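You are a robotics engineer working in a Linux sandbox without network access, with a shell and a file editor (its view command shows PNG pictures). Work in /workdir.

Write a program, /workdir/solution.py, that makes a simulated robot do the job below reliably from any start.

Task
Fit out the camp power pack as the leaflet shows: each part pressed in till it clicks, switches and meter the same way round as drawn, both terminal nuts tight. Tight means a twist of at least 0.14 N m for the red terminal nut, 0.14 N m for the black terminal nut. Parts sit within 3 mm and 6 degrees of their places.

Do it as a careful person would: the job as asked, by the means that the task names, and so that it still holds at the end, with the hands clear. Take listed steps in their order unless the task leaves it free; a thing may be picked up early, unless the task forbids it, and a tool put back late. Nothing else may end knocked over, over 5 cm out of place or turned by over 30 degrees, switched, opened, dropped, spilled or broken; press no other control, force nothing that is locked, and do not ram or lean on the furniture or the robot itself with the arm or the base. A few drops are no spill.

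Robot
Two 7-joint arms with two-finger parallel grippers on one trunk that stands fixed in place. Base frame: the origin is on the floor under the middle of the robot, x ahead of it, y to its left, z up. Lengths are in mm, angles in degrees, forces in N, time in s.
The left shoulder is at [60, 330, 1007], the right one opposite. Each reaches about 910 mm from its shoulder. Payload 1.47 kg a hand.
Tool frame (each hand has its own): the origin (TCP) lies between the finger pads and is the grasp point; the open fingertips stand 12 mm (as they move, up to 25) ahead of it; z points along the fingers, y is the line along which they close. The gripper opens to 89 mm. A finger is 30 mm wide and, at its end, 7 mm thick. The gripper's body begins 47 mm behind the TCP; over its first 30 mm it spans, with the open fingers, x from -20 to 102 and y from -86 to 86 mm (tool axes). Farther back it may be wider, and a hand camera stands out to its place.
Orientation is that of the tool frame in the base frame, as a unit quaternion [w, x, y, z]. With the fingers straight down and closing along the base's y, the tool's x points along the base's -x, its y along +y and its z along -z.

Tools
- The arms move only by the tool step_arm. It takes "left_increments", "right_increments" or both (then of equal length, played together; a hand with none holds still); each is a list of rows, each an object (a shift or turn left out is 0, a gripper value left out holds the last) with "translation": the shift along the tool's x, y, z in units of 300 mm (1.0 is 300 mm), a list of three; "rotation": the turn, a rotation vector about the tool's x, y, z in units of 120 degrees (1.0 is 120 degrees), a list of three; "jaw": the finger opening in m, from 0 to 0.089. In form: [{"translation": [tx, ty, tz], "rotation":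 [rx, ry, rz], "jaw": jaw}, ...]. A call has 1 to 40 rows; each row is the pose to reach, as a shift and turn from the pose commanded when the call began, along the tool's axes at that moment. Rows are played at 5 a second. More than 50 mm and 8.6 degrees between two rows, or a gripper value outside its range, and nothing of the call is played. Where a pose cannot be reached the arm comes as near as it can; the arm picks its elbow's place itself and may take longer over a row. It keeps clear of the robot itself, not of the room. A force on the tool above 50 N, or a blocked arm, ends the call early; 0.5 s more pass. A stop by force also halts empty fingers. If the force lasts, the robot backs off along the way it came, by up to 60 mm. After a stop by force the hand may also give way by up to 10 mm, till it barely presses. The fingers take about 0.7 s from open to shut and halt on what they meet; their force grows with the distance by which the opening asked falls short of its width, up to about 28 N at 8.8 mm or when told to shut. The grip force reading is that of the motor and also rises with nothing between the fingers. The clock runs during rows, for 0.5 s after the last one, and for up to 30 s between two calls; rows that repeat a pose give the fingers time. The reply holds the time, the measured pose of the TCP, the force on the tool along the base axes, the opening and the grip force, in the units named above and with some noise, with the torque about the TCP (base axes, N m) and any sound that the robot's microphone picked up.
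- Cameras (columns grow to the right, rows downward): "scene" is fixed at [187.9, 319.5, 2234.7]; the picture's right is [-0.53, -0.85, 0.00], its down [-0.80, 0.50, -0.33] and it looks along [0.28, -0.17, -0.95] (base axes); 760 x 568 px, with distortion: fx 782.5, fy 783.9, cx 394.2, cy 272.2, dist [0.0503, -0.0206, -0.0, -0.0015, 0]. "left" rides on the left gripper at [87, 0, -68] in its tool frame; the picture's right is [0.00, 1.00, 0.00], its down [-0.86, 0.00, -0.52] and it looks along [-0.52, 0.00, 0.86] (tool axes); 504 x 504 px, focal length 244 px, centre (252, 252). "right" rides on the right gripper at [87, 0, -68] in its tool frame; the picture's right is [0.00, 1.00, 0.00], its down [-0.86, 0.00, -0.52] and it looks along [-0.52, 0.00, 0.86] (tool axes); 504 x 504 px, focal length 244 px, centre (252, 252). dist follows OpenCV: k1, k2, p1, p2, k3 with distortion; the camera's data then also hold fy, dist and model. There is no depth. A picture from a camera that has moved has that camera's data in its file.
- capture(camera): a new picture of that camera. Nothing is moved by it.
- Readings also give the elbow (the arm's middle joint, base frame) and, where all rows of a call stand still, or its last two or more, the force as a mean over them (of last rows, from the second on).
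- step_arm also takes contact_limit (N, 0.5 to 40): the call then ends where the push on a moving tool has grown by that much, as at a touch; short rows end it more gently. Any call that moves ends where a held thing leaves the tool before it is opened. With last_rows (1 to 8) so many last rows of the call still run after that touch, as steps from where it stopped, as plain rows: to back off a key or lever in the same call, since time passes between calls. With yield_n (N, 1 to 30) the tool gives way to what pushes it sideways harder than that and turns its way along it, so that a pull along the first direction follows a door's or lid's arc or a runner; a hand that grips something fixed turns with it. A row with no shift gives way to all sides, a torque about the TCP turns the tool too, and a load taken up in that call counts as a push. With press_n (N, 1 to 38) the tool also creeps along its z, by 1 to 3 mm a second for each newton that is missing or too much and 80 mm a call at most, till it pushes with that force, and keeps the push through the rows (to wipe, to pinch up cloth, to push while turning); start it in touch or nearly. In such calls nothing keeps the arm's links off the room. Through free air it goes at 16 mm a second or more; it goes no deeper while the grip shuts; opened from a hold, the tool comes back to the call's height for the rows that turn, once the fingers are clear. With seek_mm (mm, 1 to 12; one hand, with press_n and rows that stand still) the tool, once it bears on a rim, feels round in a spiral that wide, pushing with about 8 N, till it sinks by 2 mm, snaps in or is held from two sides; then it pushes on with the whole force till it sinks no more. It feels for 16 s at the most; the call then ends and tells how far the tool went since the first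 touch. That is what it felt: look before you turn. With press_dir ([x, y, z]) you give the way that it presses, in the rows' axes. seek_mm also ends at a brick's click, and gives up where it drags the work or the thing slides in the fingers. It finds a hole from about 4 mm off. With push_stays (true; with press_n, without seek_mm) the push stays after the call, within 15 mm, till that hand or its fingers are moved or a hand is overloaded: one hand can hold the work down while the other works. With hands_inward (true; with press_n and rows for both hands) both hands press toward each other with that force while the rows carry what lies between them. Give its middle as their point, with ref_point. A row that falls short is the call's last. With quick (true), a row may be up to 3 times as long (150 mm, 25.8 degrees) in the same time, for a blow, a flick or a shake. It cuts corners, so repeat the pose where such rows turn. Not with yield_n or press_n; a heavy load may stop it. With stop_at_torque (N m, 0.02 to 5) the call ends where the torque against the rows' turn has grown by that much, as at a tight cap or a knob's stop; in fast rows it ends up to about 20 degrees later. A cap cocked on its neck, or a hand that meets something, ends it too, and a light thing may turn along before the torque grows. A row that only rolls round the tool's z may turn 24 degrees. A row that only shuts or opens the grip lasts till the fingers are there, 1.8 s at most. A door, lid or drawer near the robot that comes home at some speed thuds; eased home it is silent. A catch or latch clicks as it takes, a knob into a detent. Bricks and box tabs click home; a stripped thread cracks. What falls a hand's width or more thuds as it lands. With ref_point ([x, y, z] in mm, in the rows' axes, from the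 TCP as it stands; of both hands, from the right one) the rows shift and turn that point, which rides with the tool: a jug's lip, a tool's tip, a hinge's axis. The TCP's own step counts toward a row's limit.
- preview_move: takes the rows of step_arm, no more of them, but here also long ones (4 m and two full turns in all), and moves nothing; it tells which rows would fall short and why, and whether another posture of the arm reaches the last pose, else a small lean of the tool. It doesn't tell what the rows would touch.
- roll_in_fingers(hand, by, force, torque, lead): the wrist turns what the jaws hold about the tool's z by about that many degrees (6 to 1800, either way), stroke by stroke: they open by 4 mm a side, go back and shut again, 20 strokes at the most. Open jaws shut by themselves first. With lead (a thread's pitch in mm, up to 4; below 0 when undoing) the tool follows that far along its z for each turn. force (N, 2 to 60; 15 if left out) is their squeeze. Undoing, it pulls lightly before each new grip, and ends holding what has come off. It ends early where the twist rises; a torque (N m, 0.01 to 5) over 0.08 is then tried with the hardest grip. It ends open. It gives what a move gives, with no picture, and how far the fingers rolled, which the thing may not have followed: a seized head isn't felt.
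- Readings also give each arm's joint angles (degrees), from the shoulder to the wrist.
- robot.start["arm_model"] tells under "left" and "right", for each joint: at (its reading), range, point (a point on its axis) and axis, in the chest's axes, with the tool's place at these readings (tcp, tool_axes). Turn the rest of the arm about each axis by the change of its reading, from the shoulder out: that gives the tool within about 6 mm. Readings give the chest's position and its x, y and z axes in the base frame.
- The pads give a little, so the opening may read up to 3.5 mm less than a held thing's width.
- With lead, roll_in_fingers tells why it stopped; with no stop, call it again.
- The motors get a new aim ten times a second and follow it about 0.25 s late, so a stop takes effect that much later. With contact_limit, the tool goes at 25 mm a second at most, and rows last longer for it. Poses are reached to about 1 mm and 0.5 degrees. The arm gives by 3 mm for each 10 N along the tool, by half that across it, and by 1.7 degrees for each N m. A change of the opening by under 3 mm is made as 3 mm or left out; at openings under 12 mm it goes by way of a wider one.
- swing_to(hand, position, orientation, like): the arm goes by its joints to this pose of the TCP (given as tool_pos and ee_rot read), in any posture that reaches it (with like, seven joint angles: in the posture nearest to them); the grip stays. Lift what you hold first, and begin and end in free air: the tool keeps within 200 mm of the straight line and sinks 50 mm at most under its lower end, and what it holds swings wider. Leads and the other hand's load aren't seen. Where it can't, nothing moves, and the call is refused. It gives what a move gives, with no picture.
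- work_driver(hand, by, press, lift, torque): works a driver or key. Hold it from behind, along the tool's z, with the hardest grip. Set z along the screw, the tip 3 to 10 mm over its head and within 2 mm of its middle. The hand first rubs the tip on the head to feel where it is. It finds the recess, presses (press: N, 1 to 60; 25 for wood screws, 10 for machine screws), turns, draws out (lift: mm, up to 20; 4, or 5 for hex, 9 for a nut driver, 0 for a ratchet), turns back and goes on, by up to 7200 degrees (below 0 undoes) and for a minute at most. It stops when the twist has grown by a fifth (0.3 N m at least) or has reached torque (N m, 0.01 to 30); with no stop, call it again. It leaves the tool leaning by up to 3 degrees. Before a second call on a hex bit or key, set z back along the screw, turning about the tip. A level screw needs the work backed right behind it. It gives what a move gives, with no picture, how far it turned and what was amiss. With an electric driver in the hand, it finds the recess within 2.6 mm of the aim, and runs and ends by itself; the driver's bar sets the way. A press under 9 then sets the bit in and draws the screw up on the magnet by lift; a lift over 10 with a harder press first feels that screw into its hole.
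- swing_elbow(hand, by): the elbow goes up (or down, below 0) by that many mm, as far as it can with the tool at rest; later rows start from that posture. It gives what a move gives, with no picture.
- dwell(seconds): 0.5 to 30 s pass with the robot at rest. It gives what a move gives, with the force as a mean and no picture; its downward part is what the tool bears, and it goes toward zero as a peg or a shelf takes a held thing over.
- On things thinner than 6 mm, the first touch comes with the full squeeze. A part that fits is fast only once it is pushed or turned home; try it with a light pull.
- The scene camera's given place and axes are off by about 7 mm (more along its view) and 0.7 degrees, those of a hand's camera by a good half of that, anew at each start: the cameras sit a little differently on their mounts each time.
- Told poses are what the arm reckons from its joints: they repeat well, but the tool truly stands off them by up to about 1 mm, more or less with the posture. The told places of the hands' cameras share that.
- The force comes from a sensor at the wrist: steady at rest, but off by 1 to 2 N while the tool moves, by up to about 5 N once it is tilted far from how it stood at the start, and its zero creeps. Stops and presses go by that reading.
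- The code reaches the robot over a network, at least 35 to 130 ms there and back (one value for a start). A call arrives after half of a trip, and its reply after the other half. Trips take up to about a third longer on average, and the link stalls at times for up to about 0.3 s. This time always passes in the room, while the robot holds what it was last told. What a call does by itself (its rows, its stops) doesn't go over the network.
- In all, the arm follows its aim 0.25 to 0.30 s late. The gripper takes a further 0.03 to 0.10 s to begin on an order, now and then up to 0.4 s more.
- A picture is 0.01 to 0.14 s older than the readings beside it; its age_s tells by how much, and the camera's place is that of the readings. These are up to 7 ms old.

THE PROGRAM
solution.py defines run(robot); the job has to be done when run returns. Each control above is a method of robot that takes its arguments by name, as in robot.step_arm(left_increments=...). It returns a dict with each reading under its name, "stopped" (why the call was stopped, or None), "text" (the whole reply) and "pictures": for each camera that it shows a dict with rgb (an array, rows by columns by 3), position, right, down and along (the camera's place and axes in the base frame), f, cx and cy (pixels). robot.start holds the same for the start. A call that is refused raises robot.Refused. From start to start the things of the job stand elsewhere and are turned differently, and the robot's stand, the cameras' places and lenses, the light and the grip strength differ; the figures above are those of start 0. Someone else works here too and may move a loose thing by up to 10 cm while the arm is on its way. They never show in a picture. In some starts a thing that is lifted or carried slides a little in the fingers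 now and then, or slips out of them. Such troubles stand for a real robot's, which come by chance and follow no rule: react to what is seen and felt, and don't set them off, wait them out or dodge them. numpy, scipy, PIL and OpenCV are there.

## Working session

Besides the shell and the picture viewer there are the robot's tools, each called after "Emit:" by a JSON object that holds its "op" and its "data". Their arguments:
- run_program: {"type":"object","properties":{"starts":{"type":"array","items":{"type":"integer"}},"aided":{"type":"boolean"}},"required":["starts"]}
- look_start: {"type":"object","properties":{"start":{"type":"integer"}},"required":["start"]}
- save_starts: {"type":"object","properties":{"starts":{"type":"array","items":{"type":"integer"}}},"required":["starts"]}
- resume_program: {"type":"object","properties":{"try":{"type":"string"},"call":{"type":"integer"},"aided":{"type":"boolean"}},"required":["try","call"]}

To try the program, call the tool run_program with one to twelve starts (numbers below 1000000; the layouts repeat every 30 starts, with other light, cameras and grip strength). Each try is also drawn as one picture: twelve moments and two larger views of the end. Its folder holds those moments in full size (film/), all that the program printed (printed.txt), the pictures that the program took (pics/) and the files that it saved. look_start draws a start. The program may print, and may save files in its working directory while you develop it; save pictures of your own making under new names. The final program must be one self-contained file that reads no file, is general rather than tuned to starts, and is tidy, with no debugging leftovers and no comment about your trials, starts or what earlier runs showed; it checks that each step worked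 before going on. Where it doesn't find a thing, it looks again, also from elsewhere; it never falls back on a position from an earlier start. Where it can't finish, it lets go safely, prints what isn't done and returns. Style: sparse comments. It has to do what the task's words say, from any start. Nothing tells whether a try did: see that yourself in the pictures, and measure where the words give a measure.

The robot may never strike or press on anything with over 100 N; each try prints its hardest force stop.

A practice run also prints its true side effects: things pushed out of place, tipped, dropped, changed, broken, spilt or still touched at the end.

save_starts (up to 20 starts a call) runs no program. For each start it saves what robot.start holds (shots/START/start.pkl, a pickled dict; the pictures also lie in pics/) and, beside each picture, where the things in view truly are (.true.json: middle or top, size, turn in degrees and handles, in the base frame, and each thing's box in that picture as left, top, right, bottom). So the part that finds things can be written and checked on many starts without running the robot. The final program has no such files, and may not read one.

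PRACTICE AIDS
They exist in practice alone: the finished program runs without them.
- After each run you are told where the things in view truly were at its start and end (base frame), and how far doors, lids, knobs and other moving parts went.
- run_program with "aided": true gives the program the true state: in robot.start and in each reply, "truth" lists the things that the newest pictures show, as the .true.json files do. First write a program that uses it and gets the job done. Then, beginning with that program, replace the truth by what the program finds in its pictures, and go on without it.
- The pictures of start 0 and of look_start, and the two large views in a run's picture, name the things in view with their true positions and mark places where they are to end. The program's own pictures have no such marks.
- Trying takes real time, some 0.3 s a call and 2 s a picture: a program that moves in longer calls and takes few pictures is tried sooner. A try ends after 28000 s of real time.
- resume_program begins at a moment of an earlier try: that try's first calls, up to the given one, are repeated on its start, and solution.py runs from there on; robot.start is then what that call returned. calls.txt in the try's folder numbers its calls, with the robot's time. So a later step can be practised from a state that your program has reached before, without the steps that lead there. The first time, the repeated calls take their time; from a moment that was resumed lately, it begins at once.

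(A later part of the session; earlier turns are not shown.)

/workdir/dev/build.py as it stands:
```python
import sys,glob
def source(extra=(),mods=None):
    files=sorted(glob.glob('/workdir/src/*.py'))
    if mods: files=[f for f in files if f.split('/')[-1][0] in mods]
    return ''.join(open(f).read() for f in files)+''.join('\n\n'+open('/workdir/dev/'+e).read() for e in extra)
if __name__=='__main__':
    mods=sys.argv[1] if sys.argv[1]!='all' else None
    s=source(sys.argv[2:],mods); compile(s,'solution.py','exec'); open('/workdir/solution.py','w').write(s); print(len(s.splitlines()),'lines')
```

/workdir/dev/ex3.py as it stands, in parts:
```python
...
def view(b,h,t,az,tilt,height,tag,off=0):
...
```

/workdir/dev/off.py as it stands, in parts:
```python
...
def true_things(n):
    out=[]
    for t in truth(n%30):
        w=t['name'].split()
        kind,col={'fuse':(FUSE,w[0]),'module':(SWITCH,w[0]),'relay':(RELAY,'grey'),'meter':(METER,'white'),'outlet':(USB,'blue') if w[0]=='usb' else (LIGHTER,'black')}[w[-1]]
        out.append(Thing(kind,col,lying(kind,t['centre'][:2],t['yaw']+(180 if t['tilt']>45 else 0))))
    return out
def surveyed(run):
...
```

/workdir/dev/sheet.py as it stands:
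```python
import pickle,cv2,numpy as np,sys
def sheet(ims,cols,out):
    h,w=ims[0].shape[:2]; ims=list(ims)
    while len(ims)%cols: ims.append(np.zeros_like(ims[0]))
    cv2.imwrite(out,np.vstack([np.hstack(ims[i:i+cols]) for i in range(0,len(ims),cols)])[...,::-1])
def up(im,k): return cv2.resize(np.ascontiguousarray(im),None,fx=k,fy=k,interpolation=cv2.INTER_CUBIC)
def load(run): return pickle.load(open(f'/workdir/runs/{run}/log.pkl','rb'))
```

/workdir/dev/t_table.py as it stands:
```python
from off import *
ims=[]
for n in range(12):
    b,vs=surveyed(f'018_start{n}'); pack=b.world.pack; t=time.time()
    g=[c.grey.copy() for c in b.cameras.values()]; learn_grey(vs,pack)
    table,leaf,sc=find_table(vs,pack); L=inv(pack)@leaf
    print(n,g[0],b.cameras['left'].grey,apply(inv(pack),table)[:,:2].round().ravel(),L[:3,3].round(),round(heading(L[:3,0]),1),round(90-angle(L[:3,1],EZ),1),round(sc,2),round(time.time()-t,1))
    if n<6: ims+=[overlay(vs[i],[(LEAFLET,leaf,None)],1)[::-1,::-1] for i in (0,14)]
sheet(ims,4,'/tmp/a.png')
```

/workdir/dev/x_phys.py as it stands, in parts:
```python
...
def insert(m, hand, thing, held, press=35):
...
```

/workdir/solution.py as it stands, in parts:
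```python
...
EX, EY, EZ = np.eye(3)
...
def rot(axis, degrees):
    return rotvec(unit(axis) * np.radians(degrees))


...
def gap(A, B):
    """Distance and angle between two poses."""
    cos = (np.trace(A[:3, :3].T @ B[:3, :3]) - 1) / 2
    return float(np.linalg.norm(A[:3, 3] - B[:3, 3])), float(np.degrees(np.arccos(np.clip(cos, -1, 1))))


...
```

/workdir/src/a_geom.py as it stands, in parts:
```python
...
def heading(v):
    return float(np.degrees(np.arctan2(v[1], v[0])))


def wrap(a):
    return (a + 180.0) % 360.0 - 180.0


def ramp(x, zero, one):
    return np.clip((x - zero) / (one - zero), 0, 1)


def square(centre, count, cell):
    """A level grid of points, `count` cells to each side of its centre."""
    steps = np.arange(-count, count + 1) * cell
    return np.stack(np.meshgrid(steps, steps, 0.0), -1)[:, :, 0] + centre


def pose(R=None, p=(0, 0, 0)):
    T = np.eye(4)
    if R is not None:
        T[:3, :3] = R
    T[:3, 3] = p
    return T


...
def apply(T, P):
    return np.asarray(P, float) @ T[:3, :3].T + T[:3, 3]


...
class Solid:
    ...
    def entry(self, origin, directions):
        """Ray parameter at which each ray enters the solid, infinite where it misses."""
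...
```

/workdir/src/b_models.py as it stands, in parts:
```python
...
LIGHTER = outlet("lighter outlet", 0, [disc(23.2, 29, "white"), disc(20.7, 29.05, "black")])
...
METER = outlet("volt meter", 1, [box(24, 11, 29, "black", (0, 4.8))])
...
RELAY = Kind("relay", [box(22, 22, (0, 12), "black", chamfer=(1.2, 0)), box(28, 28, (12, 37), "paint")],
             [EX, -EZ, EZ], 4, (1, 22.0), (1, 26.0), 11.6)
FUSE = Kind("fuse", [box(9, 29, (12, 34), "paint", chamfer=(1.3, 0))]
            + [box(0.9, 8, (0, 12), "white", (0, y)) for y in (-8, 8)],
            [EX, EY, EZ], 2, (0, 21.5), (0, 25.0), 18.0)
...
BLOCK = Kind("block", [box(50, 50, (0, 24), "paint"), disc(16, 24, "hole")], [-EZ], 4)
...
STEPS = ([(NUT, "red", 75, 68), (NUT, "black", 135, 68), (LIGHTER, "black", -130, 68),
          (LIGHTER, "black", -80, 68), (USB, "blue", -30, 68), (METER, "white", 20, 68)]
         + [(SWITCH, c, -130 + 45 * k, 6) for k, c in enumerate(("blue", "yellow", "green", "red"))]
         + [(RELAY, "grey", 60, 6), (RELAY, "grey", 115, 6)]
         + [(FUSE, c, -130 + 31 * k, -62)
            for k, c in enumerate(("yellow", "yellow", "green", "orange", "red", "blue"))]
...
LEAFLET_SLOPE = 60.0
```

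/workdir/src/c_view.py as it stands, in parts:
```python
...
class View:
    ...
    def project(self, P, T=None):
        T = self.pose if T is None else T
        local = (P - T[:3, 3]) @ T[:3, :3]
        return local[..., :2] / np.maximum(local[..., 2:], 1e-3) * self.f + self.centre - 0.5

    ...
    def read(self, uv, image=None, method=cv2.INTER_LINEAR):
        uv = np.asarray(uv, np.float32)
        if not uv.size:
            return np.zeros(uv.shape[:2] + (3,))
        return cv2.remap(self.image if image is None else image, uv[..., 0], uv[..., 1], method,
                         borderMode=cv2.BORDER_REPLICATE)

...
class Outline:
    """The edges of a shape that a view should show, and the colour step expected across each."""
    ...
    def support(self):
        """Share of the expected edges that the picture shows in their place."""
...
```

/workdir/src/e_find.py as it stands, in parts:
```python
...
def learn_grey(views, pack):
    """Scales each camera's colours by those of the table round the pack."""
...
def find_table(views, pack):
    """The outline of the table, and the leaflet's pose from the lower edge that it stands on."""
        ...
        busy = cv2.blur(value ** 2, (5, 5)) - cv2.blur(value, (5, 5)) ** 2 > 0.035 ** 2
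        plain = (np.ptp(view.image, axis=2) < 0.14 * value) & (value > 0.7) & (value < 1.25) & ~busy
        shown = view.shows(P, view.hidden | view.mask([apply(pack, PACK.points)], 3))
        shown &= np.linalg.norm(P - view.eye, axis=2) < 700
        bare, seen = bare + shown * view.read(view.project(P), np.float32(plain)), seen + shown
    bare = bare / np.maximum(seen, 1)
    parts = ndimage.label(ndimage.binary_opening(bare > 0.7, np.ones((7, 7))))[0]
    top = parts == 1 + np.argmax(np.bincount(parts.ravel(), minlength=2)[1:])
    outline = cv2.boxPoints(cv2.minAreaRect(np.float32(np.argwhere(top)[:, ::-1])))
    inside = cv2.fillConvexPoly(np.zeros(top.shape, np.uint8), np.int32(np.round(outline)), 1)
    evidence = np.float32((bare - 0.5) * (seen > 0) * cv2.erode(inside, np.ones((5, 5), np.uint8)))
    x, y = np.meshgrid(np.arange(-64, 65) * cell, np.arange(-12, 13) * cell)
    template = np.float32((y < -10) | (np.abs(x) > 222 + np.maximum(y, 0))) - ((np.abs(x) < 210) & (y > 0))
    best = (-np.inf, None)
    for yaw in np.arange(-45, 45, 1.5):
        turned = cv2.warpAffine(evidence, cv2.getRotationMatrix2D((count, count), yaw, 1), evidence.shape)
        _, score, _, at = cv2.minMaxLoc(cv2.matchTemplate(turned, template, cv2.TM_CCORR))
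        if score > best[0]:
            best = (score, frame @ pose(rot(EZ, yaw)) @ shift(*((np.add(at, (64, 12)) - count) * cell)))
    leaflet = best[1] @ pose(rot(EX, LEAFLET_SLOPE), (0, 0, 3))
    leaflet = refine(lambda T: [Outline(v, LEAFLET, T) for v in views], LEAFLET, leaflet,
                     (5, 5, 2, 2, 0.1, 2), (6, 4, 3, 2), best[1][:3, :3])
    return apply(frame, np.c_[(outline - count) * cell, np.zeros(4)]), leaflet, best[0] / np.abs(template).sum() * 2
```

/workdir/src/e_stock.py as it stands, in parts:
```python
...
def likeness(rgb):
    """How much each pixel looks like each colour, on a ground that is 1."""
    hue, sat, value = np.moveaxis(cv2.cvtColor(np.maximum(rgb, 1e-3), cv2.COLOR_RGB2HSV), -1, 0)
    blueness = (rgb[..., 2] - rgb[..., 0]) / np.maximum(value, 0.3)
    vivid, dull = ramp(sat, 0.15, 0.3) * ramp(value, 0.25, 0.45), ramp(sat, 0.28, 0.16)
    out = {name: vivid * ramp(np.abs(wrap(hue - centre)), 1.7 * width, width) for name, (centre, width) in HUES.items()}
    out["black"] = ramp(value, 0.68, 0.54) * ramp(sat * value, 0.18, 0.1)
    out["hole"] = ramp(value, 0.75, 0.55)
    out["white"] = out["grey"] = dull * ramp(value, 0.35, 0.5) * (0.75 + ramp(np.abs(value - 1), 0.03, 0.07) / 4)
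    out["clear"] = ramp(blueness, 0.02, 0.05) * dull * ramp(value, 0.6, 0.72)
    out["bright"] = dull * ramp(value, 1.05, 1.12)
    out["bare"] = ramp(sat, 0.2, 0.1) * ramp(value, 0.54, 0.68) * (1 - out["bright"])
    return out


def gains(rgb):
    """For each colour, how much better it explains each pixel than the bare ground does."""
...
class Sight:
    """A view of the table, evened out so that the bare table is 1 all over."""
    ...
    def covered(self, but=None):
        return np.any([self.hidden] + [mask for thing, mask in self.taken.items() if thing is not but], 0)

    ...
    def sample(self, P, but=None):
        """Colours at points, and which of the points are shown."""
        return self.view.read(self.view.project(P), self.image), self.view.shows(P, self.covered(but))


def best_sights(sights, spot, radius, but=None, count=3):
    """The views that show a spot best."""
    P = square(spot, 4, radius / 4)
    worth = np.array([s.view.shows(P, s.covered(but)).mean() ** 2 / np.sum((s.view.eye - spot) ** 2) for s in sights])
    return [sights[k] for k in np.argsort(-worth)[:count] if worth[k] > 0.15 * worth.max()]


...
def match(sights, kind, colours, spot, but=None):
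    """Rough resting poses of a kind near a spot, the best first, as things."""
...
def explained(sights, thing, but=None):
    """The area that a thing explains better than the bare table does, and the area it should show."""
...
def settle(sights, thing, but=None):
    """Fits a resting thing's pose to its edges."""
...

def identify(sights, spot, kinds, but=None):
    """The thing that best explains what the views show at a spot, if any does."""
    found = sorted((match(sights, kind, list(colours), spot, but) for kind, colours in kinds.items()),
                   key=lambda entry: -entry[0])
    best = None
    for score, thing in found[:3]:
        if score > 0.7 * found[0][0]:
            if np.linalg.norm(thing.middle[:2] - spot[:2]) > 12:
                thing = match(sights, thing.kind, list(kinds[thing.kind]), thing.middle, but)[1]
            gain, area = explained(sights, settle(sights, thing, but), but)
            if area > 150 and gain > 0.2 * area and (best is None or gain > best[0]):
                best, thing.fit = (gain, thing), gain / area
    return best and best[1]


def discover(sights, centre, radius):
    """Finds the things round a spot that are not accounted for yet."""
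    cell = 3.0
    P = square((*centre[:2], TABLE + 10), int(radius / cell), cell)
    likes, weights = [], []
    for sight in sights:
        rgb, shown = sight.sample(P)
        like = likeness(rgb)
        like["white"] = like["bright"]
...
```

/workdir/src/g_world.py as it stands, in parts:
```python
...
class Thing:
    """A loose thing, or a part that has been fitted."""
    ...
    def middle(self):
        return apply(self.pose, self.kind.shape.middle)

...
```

View /tmp/a.png

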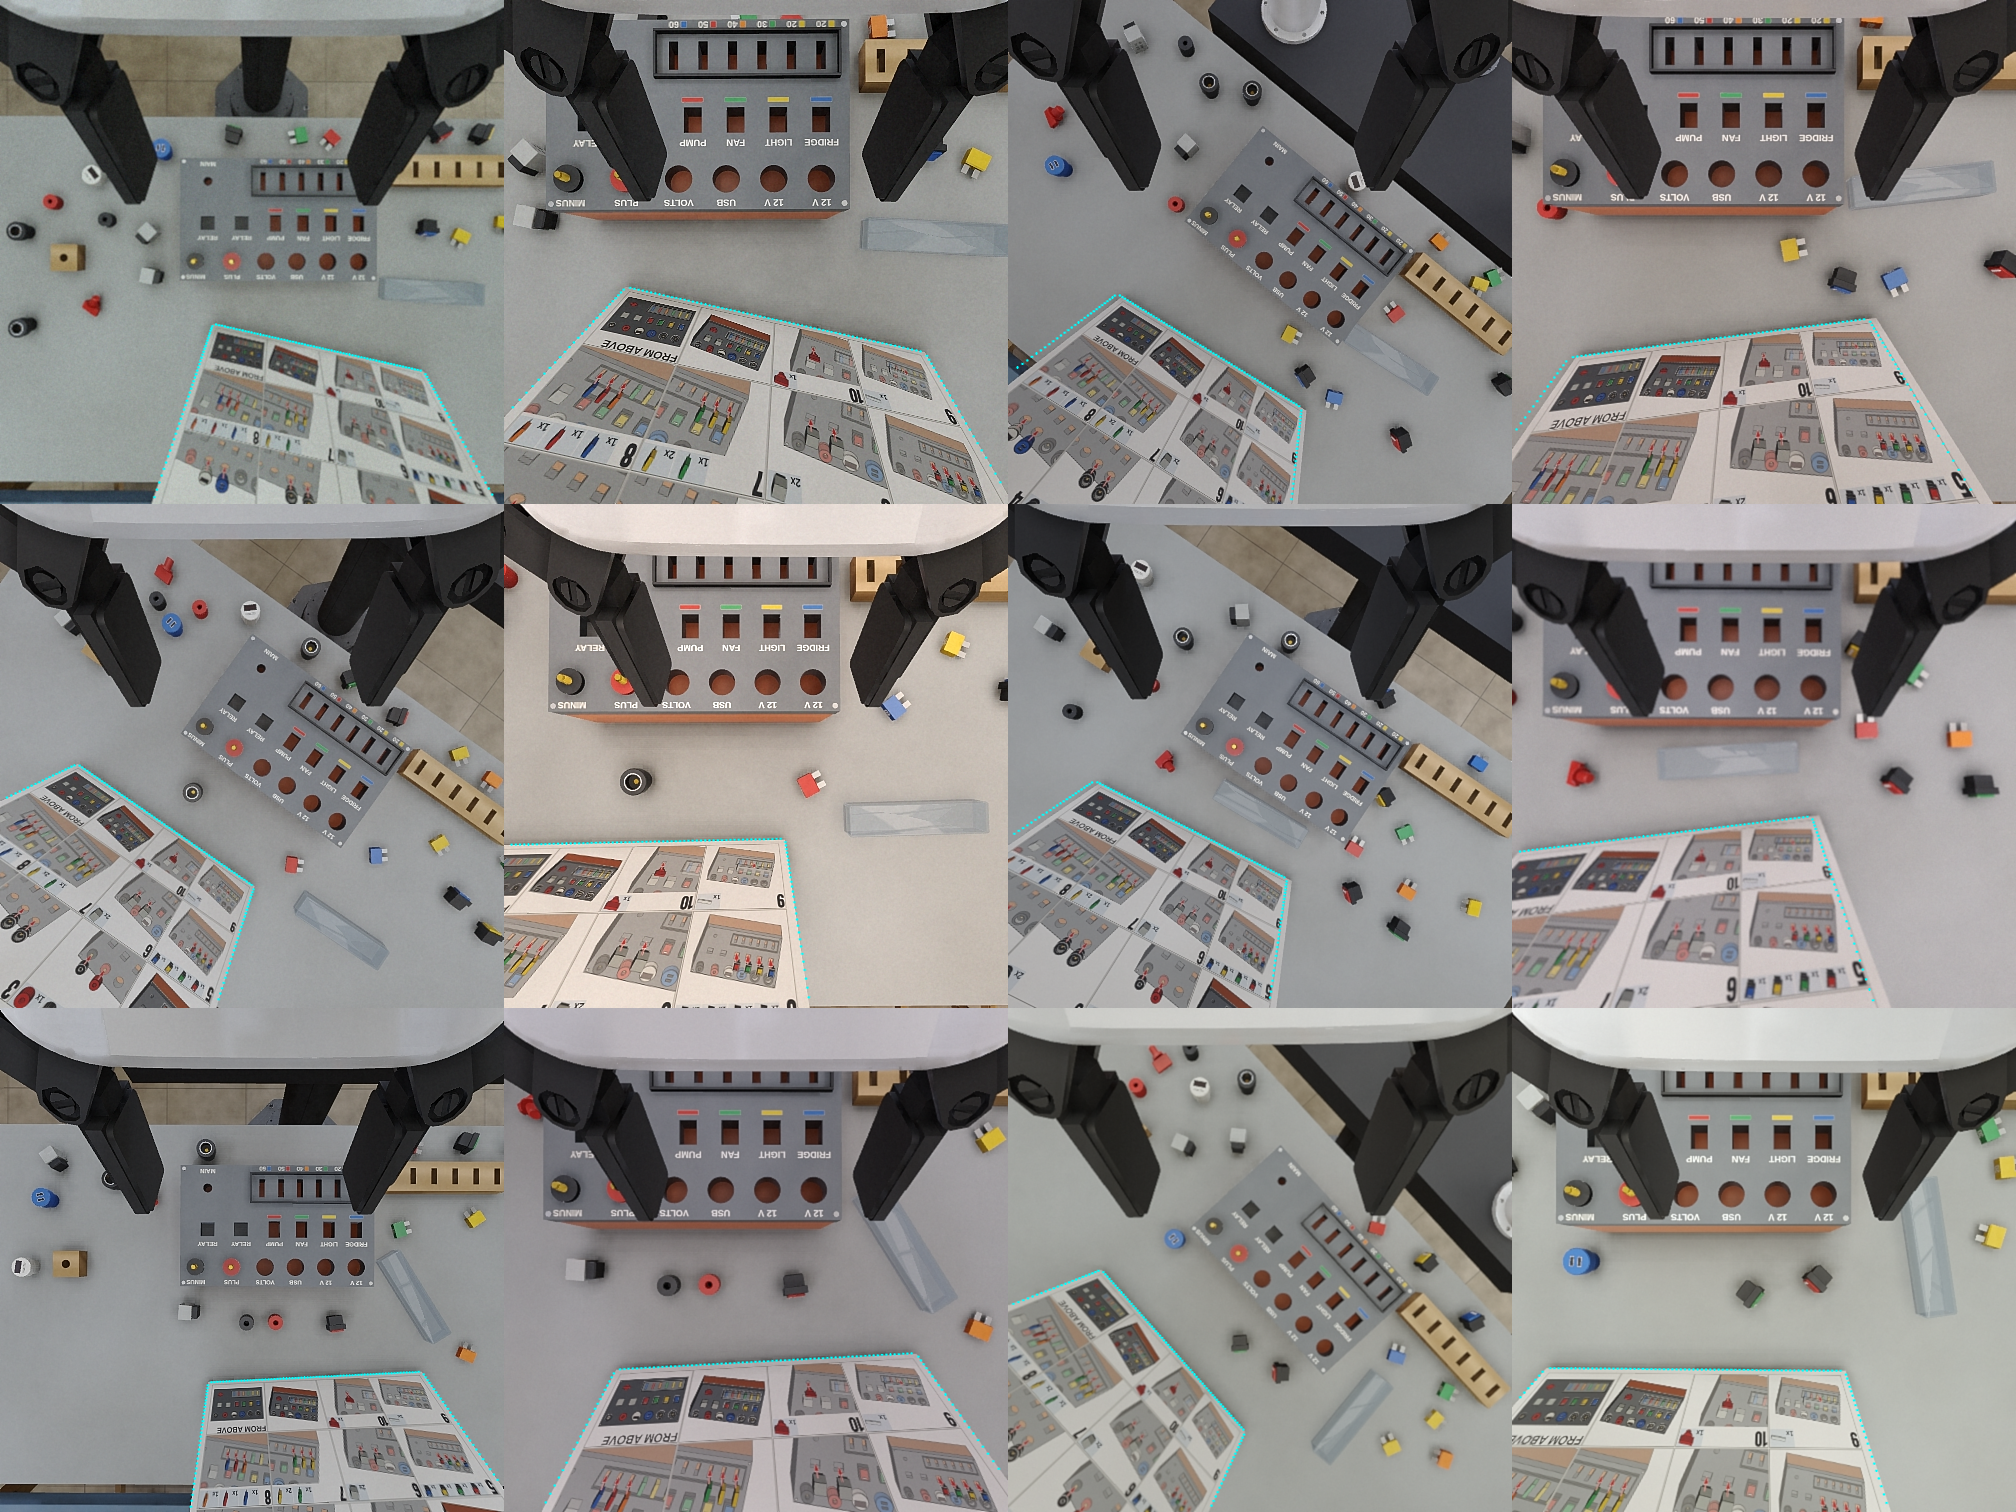

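```bash
cd /workdir; python - <<'E'
p='/workdir/src/e_find.py'; s=open(p).read()
a=s.index('    outline = cv2.boxPoints'); b=s.index('    x, y = np.meshgrid(np.arange(-64')
s=s[:a]+'''    (left, right), (near, far) = (np.flatnonzero(n > 0.35 * n.max())[[0, -1]] for n in (top.sum(0), top.sum(1)))
    evidence = np.zeros(top.shape, np.float32)
    evidence[near + 2:far - 1, left + 2:right - 1] = ((bare - 0.5) * (seen > 0))[near + 2:far - 1, left + 2:right - 1]
'''+s[b:]
s=s.replace('''(5, 5, 2, 2, 0.1, 2), (6, 4, 3, 2), best[1][:3, :3])
    return apply(frame, np.c_[(outline - count) * cell, np.zeros(4)]), leaflet, best[0] / np.abs(template).sum() * 2''','''(8, 5, 2, 0.3, 0.1, 2), (16, 12, 8, 5, 3), best[1][:3, :3])
    return P[[near, near, far, far], [left, right, right, left]], leaflet, best[0] / np.abs(template).sum() * 2''')
s=s.replace('pose(rot(EX, LEAFLET_SLOPE), (0, 0, 3))','pose(rot(EX, LEAFLET_SLOPE), (0, 6, 5))')
open(p,'w').write(s)
E
cd dev; python t_table.py | cut -d']' -f3-
cat >> off.py <<'E'
def prepared(run):
    b,vs=surveyed(run); w=b.world; learn_grey(vs,w.pack); w.table,w.leaflet,_=find_table(vs,w.pack); return b,vs
def compare(things,n):
    errs=[]; bad=[]
    for t in true_things(n):
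        c=[x for x in things if np.linalg.norm(x.middle[:2]-t.middle[:2])<15]
        if len(c)!=1 or c[0].kind is not t.kind or c[0].colour!=t.colour or abs(c[0].pose[2,2]-t.pose[2,2])>.2: bad.append((str(t),[str(x) for x in c],t.middle.round())); continue
        x=c[0]; d=x.middle[:2]-t.middle[:2]
        if t.kind.turns and t.pose[2,2]>.9: a=wrap((heading(x.pose[:3,0])-heading(t.pose[:3,0]))*t.kind.turns)/t.kind.turns
        elif t.kind.turns: a=wrap(heading(x.pose[:3,2])-heading(t.pose[:3,2]))
        else: a=0
        errs.append((np.linalg.norm(d),abs(a),str(t)))
    return errs,bad
E
cat > t_stock.py <<'E'
from off import *
from collections import Counter
want=Counter([f'{c} {k.name}' for k,c,_,_ in STEPS]+['wood rack','wood block'])
for n in map(int,sys.argv[2:]):
    run=f'{sys.argv[1]}_start{n}'; b,vs=prepared(run); w=b.world; t=time.time()
    sights=[Sight(v,w) for v in vs]
    things=discover(sights,apply(w.pack,(0,100,0)),660); errs,bad=compare(things,n); got=Counter(map(str,things))
    print(n,f'{time.time()-t:.0f}s','missing',dict(want-got),'extra',dict(got-want),'bad',bad,'max %.1f mm %s, %.1f deg %s'%(max(errs)[0],max(errs)[2],*max((e[1],e[2]) for e in errs)),'lowfit',sorted((round(float(t.fit),2),str(t)) for t in things)[:2],flush=True)
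    pickle.dump(dict(pack=w.pack,leaflet=w.leaflet,table=w.table,things=[(t.kind.name,t.colour,t.pose,t.fit) for t in things]),open(f'/workdir/dev/worlds/{n%30}.pkl','wb'))
E
mkdir -p worlds; export OMP_NUM_THREADS=1 OPENBLAS_NUM_THREADS=1; python t_stock.py 018 0 1 & python t_stock.py 018 2 3; wait
```

```text
 [-644. -208.  644. -208.  644.  396. -644.  396.] [-86. 238. -80.] -12.3 60.0 0.9 1.0
 [-644. -208.  644. -208.  644.  392. -644.  392.] [-22. 270. -80.] 7.4 60.1 0.77 1.1
 [-644. -208.  644. -208.  644.  412. -644.  412.] [102. 269. -80.] 1.0 60.3 0.85 1.1
 [-644. -208.  644. -208.  644.  400. -644.  400.] [ 53. 250. -80.] 6.9 60.1 0.8 1.1
 [-620. -208.  644. -208.  644.  396. -620.  396.] [-84. 285. -79.] 3.1 60.0 0.85 1.1
 [-644. -208.  644. -208.  644.  396. -644.  396.] [ 30. 293. -79.] -0.6 60.0 0.77 1.0
 [-644. -208.  644. -208.  644.  408. -644.  408.] [137. 241. -80.] 10.4 60.0 0.81 1.0
 [-644. -208.  644. -208.  644.  392. -644.  392.] [-59. 241. -80.] 5.1 60.4 0.74 1.0
 [-644. -208.  644. -208.  644.  388. -644.  388.] [-96. 258. -80.] 8.0 60.0 0.79 1.0
 [-644. -208.  644. -208.  644.  396. -644.  396.] [ 76. 248. -79.] -11.1 60.0 0.81 1.0
 [-644. -208.  644. -208.  644.  424. -644.  424.] [ 46. 276. -79.] 4.5 60.0 0.77 1.0
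 [-644. -208.  644. -208.  644.  404. -644.  404.] [  2. 230. -80.] -2.0 60.2 0.85 1.0
2 20s missing {} extra {} bad [] max 1.8 mm red switch, 1.2 deg yellow switch lowfit [(0.49, 'black lighter outlet'), (0.5, 'black lighter outlet')]
0 20s missing {} extra {} bad [] max 2.0 mm green fuse, 3.1 deg green switch lowfit [(0.42, 'black lighter outlet'), (0.42, 'black lighter outlet')]
3 21s missing {} extra {} bad [] max 1.9 mm green switch, 3.4 deg blue USB outlet lowfit [(0.43, 'black lighter outlet'), (0.46, 'black lighter outlet')]
1 20s missing {'white volt meter': 1} extra {'grey relay': 1} bad [('white volt meter', ['grey relay'], array([250., -26., 755.]))] max 1.8 mm blue switch, 1.5 deg red switch lowfit [(0.62, 'grey relay'), (0.63, 'black lighter outlet')]
```

```bash
cd /workdir/dev; cat > t_margin.py <<'E'
from off import *
for n in map(int,sys.argv[2:]):
    run=f'{sys.argv[1]}_start{n}'; b,vs=prepared(run); w=b.world
    sights=[Sight(v,w) for v in vs]; things=discover(sights,apply(w.pack,(0,100,0)),660)
    for t in things:
        if t.kind.radius>30: continue
        ch=best_sights(sights,t.middle,30,t); res=[]
        for kind,cols in KIT.items():
            if kind.radius>30: continue
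            s,x=match(ch,kind,list(cols),t.middle,t); settle(ch,x,t); g,a=explained(ch,x,t)
            sup=np.mean([Outline(c.view,kind.shape,x.pose,x.colour,c.covered(t)).support() for c in ch])
            res.append((g,a,sup,str(x)))
        res.sort(reverse=True)
        if res[1][0]>.72*res[0][0]: print(n,' | '.join(f'{r[3]} {r[0]:.0f} {r[0]/r[1]:.2f} s{r[2]:.2f}' for r in res[:3]),flush=True)
E
export OMP_NUM_THREADS=1 OPENBLAS_NUM_THREADS=1; python t_margin.py 018 0 1 > /tmp/o1 & python t_margin.py 018 2 3; wait; cat /tmp/o1
cat > /tmp/t3.py <<'E'
import sys; sys.path.insert(0,'/workdir/dev')
from off import *
ims=[]
for n in (0,1,2):
    b,vs=prepared(f'018_start{n}'); sights=[Sight(v,b.world) for v in vs]
    for t in true_things(n):
        if t.kind in (LIGHTER,METER,RELAY):
            for s in best_sights(sights,t.middle,30,count=2):
                c=np.clip(s.view.project(t.middle).round().astype(int),32,472); ims.append(up(np.clip(s.image[c[1]-32:c[1]+32,c[0]-32:c[0]+32]*170,0,255).astype(np.uint8),2.5))
sheet(ims,10,'/tmp/a.png')
E
python /tmp/t3.py
```

```text
2 red switch 3010 0.88 s0.62 | black nut 2175 0.84 s0.29 | black lighter outlet 2140 0.56 s0.30
2 black lighter outlet 2004 0.50 s0.70 | white volt meter 1448 0.36 s0.25 | blue switch 1399 0.46 s0.30
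2 red nut 2510 0.92 s0.69 | red fuse 1938 0.67 s0.20 | red key 1712 0.49 s0.28
2 grey relay 3175 0.71 s0.65 | white volt meter 2462 0.62 s0.14 | black nut 669 0.29 s0.29
2 grey relay 3137 0.63 s0.63 | white volt meter 2330 0.59 s0.18 | black nut 522 0.24 s0.25
2 white volt meter 2827 0.68 s0.78 | grey relay 2473 0.58 s0.25 | black nut -134 -0.06 s0.16
3 yellow switch 2681 0.81 s0.54 | black nut 1984 0.80 s0.30 | black lighter outlet 1956 0.54 s0.26
3 green switch 3106 0.86 s0.55 | black nut 2672 0.96 s0.29 | black lighter outlet 2640 0.64 s0.31
3 red key 3014 0.99 s0.67 | red fuse 2216 0.77 s0.22 | red nut 1961 0.83 s0.27
3 white volt meter 1447 0.38 s0.14 | black lighter outlet 1401 0.37 s0.63 | grey relay 1147 0.28 s0.25
3 red switch 2806 0.76 s0.57 | black nut 2286 0.83 s0.28 | black lighter outlet 2283 0.56 s0.36
3 black lighter outlet 1957 0.45 s0.66 | black nut 1520 0.56 s0.32 | blue switch 1508 0.45 s0.27
3 red nut 2450 0.91 s0.67 | red fuse 1839 0.65 s0.19 | red key 1675 0.54 s0.29
3 grey relay 3141 0.73 s0.66 | white volt meter 2408 0.66 s0.23 | black nut 342 0.15 s0.21
3 white volt meter 2703 0.65 s0.66 | grey relay 2558 0.60 s0.26 | black nut -343 -0.16 s0.17
0 black lighter outlet 1797 0.42 s0.65 | black nut 1404 0.52 s0.30 | blue switch 1343 0.40 s0.29
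0 black lighter outlet 1898 0.42 s0.66 | black nut 1598 0.55 s0.34 | blue switch 1481 0.39 s0.30
0 green switch 3065 0.86 s0.47 | black lighter outlet 2548 0.66 s0.33 | black nut 2352 0.91 s0.27
0 red switch 3325 0.92 s0.59 | black lighter outlet 2471 0.65 s0.34 | black nut 2401 0.86 s0.24
0 red nut 2406 0.91 s0.63 | red fuse 1874 0.65 s0.19 | red key 1736 0.53 s0.26
0 grey relay 3005 0.65 s0.58 | white volt meter 2356 0.60 s0.16 | black nut 159 0.07 s0.23
0 white volt meter 2745 0.66 s0.60 | grey relay 2443 0.58 s0.29 | black nut -306 -0.14 s0.17
1 blue switch 3223 0.92 s0.66 | black lighter outlet 2727 0.71 s0.37 | black nut 2521 0.96 s0.30
1 green switch 3161 0.89 s0.58 | black lighter outlet 2445 0.62 s0.39 | black nut 2340 0.88 s0.25
1 red switch 3264 0.88 s0.63 | black lighter outlet 2487 0.60 s0.37 | black nut 2417 0.87 s0.37
1 red key 2892 0.99 s0.72 | red fuse 2240 0.77 s0.27 | red nut 1877 0.83 s0.20
1 red nut 2471 0.93 s0.73 | red fuse 1902 0.67 s0.20 | red key 1805 0.61 s0.28
1 grey relay 3183 0.69 s0.65 | white volt meter 2439 0.62 s0.18 | black nut 322 0.14 s0.26
1 white volt meter 2587 0.71 s0.68 | grey relay 2212 0.66 s0.23 | black nut -32 -0.02 s0.27
```

View /tmp/a.png

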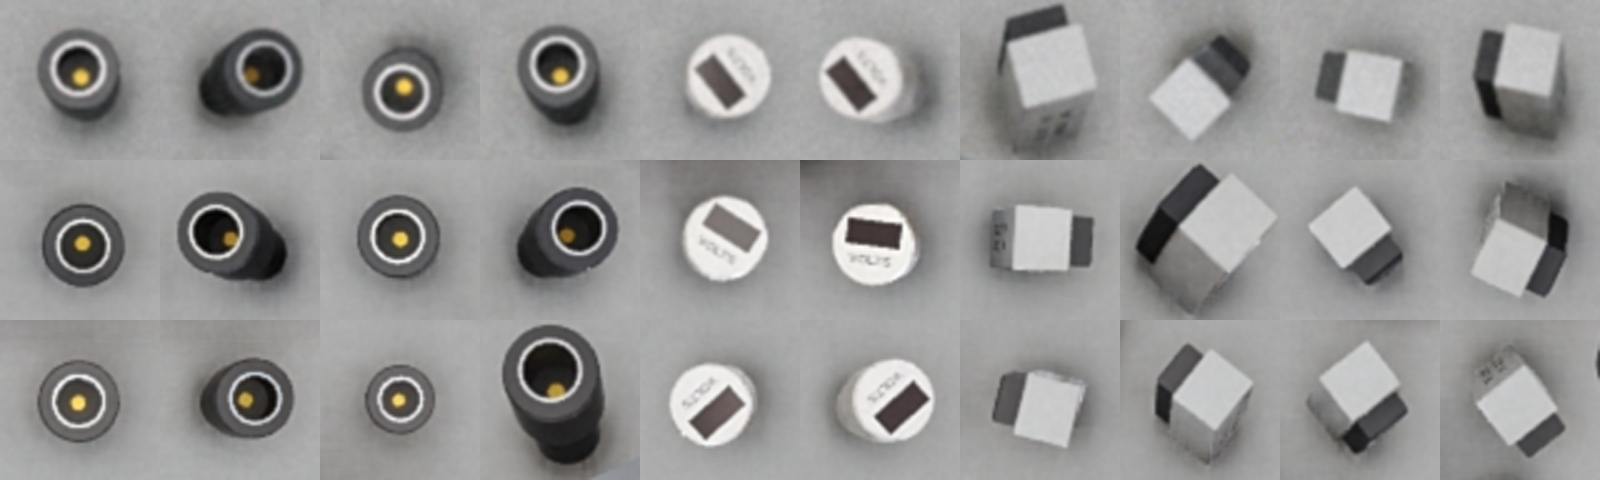

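```bash
cd /workdir; python - <<'E'
p='/workdir/src/e_stock.py'; s=open(p).read()
s=s.replace('ramp(value, 0.68, 0.54) * ramp(sat * value','ramp(value, 0.76, 0.58) * ramp(sat * value')
s=s.replace('ramp(sat, 0.2, 0.1) * ramp(value, 0.54, 0.68)','ramp(sat, 0.2, 0.1) * ramp(value, 0.56, 0.74)')
a=s.index('def identify'); b=s.index('def discover')
s=s[:a]+'''def identify(sights, spot, kinds, but=None):
    """The thing that best explains what the views show at a spot, if any does."""
    found = sorted((match(sights, kind, list(colours), spot, but) for kind, colours in kinds.items()),
                   key=lambda entry: -entry[0])
    best = (0.0, None)
    for score, thing in found[:4]:
        if score > 0.55 * found[0][0]:
            if np.linalg.norm(thing.middle[:2] - spot[:2]) > 0.55 * thing.kind.radius:
                thing = match(sights, thing.kind, list(kinds[thing.kind]), thing.middle, but)[1]
            gain, area = explained(sights, settle(sights, thing, but), but)
            lines = [Outline(s.view, thing.kind.shape, thing.pose, thing.colour, s.covered(but)) for s in sights]
            thing.fit = np.average([o.support() for o in lines], weights=[len(o.uv) + 1 for o in lines])
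            thing.share = gain / max(area, 1)
            if area > 150 and gain > 0.2 * area and gain * (thing.fit + 0.1) > best[0]:
                best = (gain * (thing.fit + 0.1), thing)
    return best[1]


'''+s[b:]
open(p,'w').write(s)
p='/workdir/dev/t_stock.py'; s=open(p).read()
s=s.replace("[:2],flush","[:2],'share',min((round(float(t.share),2),str(t)) for t in things),flush")
open(p,'w').write(s)
E
cd dev; export OMP_NUM_THREADS=1 OPENBLAS_NUM_THREADS=1; python t_stock.py 018 0 1 2 3 4 5 >/tmp/o1 & python t_stock.py 018 6 7 8 9 10 11; wait; cat /tmp/o1
```

```text
6 24s missing {} extra {'blue switch': 1, 'grey relay': 2} bad [] max 1.4 mm yellow fuse, 23.4 deg yellow fuse lowfit [(0.05, 'grey relay'), (0.1, 'grey relay')] share (0.36, 'grey relay')
7 23s missing {} extra {} bad [] max 1.5 mm black lighter outlet, 2.2 deg grey relay lowfit [(0.2, 'clear cover'), (0.49, 'grey relay')] share (0.46, 'black lighter outlet')
8 19s missing {} extra {} bad [] max 2.6 mm green fuse, 4.6 deg green switch lowfit [(0.46, 'wood rack'), (0.47, 'black lighter outlet')] share (0.39, 'black lighter outlet')
9 19s missing {} extra {'wood block': 1} bad [] max 1.6 mm white volt meter, 2.4 deg blue USB outlet lowfit [(0.26, 'wood rack'), (0.56, 'wood block')] share (0.26, 'black lighter outlet')
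10 19s missing {} extra {} bad [] max 1.2 mm yellow switch, 2.8 deg blue USB outlet lowfit [(0.42, 'wood rack'), (0.45, 'clear cover')] share (0.52, 'white volt meter')
11 20s missing {'white volt meter': 1} extra {'blue switch': 1, 'grey relay': 1} bad [('white volt meter', ['grey relay'], array([430.,   6., 755.]))] max 1.2 mm black lighter outlet, 2.3 deg grey relay lowfit [(0.28, 'grey relay'), (0.36, 'blue switch')] share (0.6, 'black lighter outlet')
0 22s missing {} extra {} bad [] max 2.0 mm green fuse, 3.1 deg green switch lowfit [(0.43, 'clear cover'), (0.44, 'green switch')] share (0.54, 'black lighter outlet')
1 23s missing {} extra {} bad [] max 1.8 mm blue switch, 1.5 deg red switch lowfit [(0.51, 'wood rack'), (0.55, 'yellow switch')] share (0.7, 'black lighter outlet')
2 20s missing {} extra {} bad [] max 1.8 mm red switch, 1.2 deg yellow switch lowfit [(0.51, 'wood rack'), (0.58, 'clear cover')] share (0.61, 'black lighter outlet')
3 19s missing {} extra {} bad [] max 1.9 mm green switch, 2.8 deg blue USB outlet lowfit [(0.23, 'clear cover'), (0.53, 'yellow switch')] share (0.55, 'black lighter outlet')
4 19s missing {} extra {'grey relay': 1} bad [('white volt meter', ['white volt meter'], array([ 576., -626.,  755.]))] max 2.9 mm orange fuse, 4.2 deg grey relay lowfit [(0.1, 'grey relay'), (0.36, 'white volt meter')] share (0.26, 'grey relay')
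5 20s missing {} extra {'grey relay': 1} bad [] max 1.4 mm blue fuse, 5.9 deg blue USB outlet lowfit [(0.02, 'grey relay'), (0.39, 'clear cover')] share (0.29, 'grey relay')
```

```bash
cd /workdir/dev; cat >> off.py <<'E'
KINDS={k.name:k for k in KIT}
def load_world(n,w=None):
    d=pickle.load(open(f'/workdir/dev/worlds/{n%30}.pkl','rb')); things=[]
    for k,c,T,f in d['things']:
        t=Thing(KINDS[k],c,T); t.fit=f; things.append(t)
    if w is not None: w.pack,w.leaflet,w.table,w.things=d['pack'],d['leaflet'],d['table'],things
    return things
def crops(sights,t,count=3,size=200,text=None):
    out=[]
    for s in best_sights(sights,t.middle,30,count=count):
        v=s.view; h=int(np.clip(1.9*t.kind.radius*v.f/np.linalg.norm(t.middle-v.eye),16,200)); k=size/(2*h)
        c=np.clip(v.project(t.middle).round().astype(int),h,504-h); im=np.clip(s.image*170,0,255).astype(np.uint8); im[s.hidden]=im[s.hidden]*(.7,.7,1)
        im=cv2.resize(im[c[1]-h:c[1]+h,c[0]-h:c[0]+h],(size,size),interpolation=cv2.INTER_CUBIC)
        for p in Outline(v,t.kind.shape,t.pose,t.colour).uv: cv2.circle(im,tuple(np.round(((p-c+h+.5)*k-.5)*16).astype(int)),9,(0,255,255),-1,cv2.LINE_AA,4)
        cv2.putText(im,text or f'{t} {t.fit:.2f}',(2,14),0,.45,(255,255,0),1); out.append(im)
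    return out+[np.zeros((size,size,3),np.uint8)]*(count-len(out))
E
cat > t_show.py <<'E'
from off import *
ims=[]
for n in map(int,sys.argv[3:]):
    b,vs=prepared(f'{sys.argv[1]}_start{n}'); sights=[Sight(v,b.world) for v in vs]; things=load_world(n); tr=true_things(n)
    for t in things:
        near=[x for x in tr if np.linalg.norm(x.middle-t.middle)<15]
        odd=near and (near[0].kind is not t.kind or gap(near[0].pose,t.pose)[1]>10 and t.kind is FUSE and abs(wrap(heading(near[0].pose[:3,2])-heading(t.pose[:3,2])))>8)
        if t.fit<float(sys.argv[2]) or odd or (t.kind is BLOCK and sum(x.kind is BLOCK for x in things)>1): ims+=crops(sights,t,text=f'{n} {t} {t.fit:.2f}')
sheet(ims,9,'/tmp/a.png')
E
python t_show.py 018 .4 3 4 5 6 7 9 11
```

```text
(no output)
```

View /tmp/a.png

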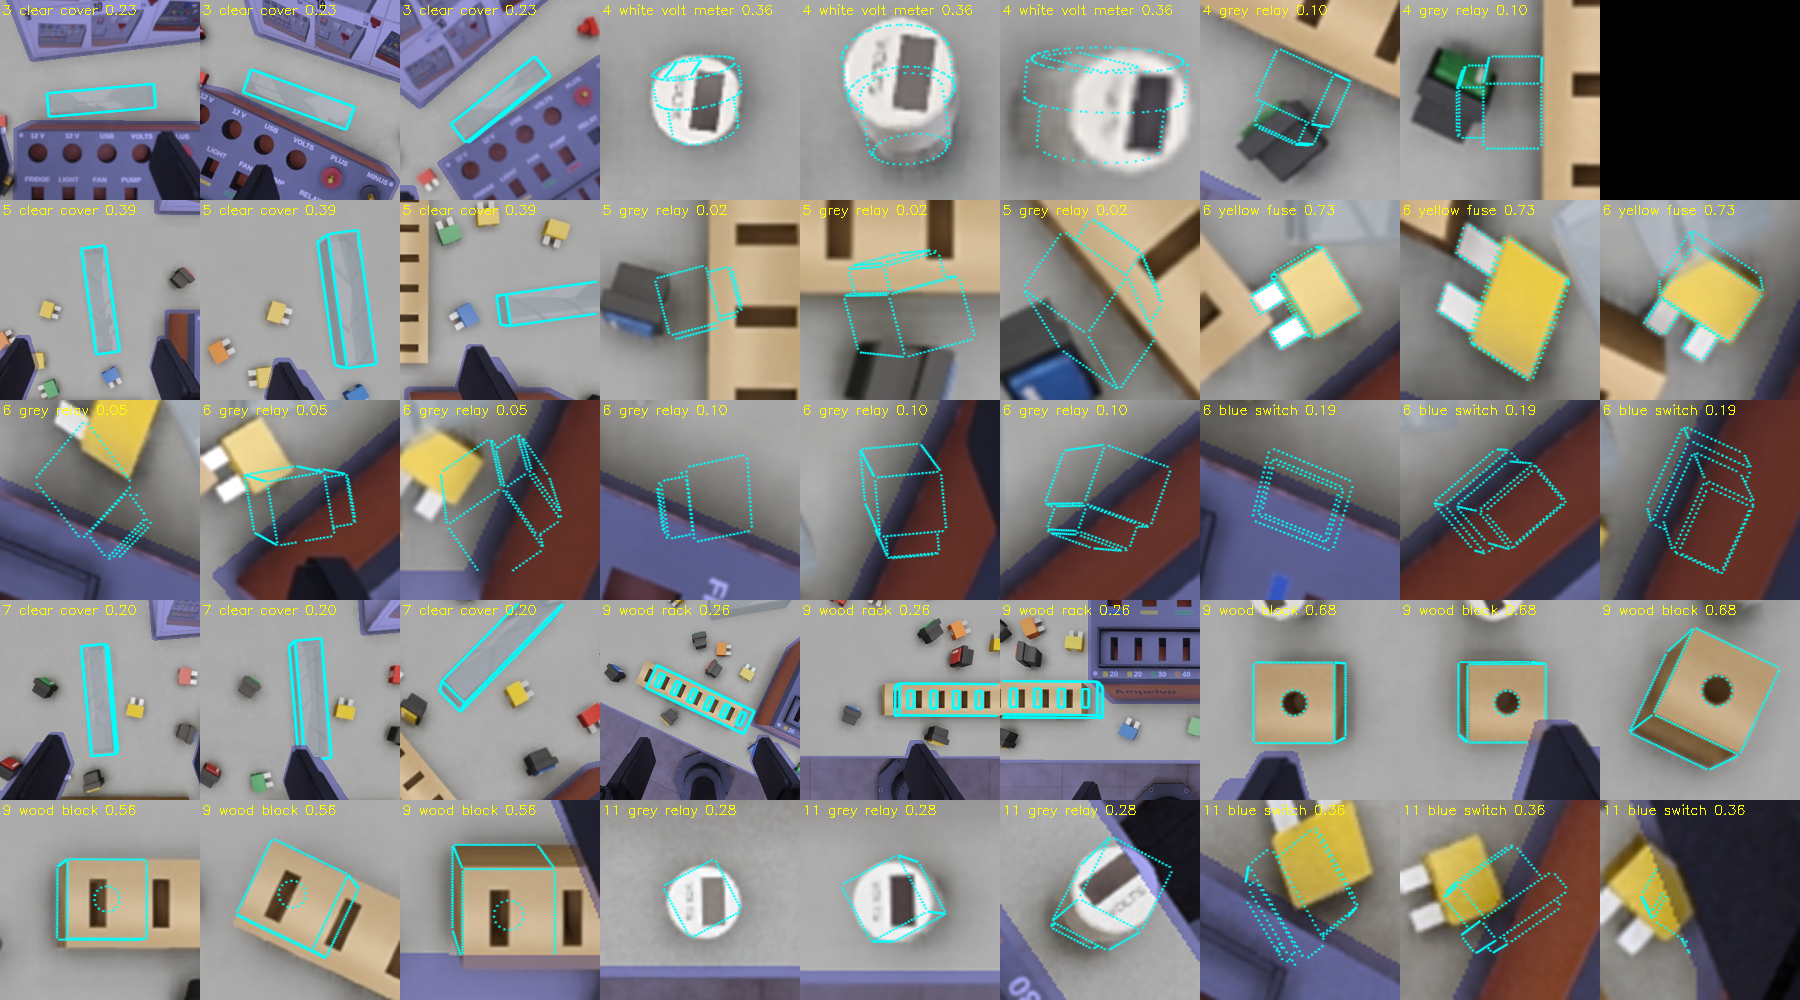

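```bash
cd /workdir/dev; cat > /tmp/t4.py <<'E'
import sys; sys.path.insert(0,'/workdir/dev')
from off import *
ims=[]
for n in (4,11):
    b,vs=prepared(f'018_start{n}'); sights=[Sight(v,b.world) for v in vs]
    t=[t for t in true_things(n) if t.kind is METER][0]
    ch=best_sights(sights,t.middle,30)
    print(explained(ch,t)); settle(ch,t); print(explained(ch,t))
    s,x=match(ch,METER,['white'],t.middle); print(s,x.pose[2,2],explained(ch,x))
    for c in ch:
        rgb,shown=c.sample(square(t.middle,30,1.)); g=gains(rgb); print(np.percentile(rgb.max(2)[22:38,22:38],(10,50,90)))
        ims+=[up(np.clip(a*127+127,0,255).astype(np.uint8)[...,None].repeat(3,2),3) for a in (g['white'],g['black'])]
sheet(ims,6,'/tmp/a.png')
E
python /tmp/t4.py
```

```text
(np.float32(1810.9816), np.float64(3632.1491831438657))
(np.float32(1803.5308), np.float64(3625.096466283392))
1903.9769287109375 0.2450486416939215 (np.float32(1878.7161), np.float64(3361.501173623194))
[0.57 0.69 1.42]
[0.69 1.1  1.39]
[1.08 1.39 1.41]
(np.float32(2438.5884), np.float64(3757.3349074172706))
(np.float32(2418.4778), np.float64(3752.0453697719154))
2468.820068359375 1.0 (np.float32(2412.5125), np.float64(3752.9269593794747))
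[0.8  0.9  1.43]
[0.44 0.48 1.43]
[0.53 1.23 1.39]
```

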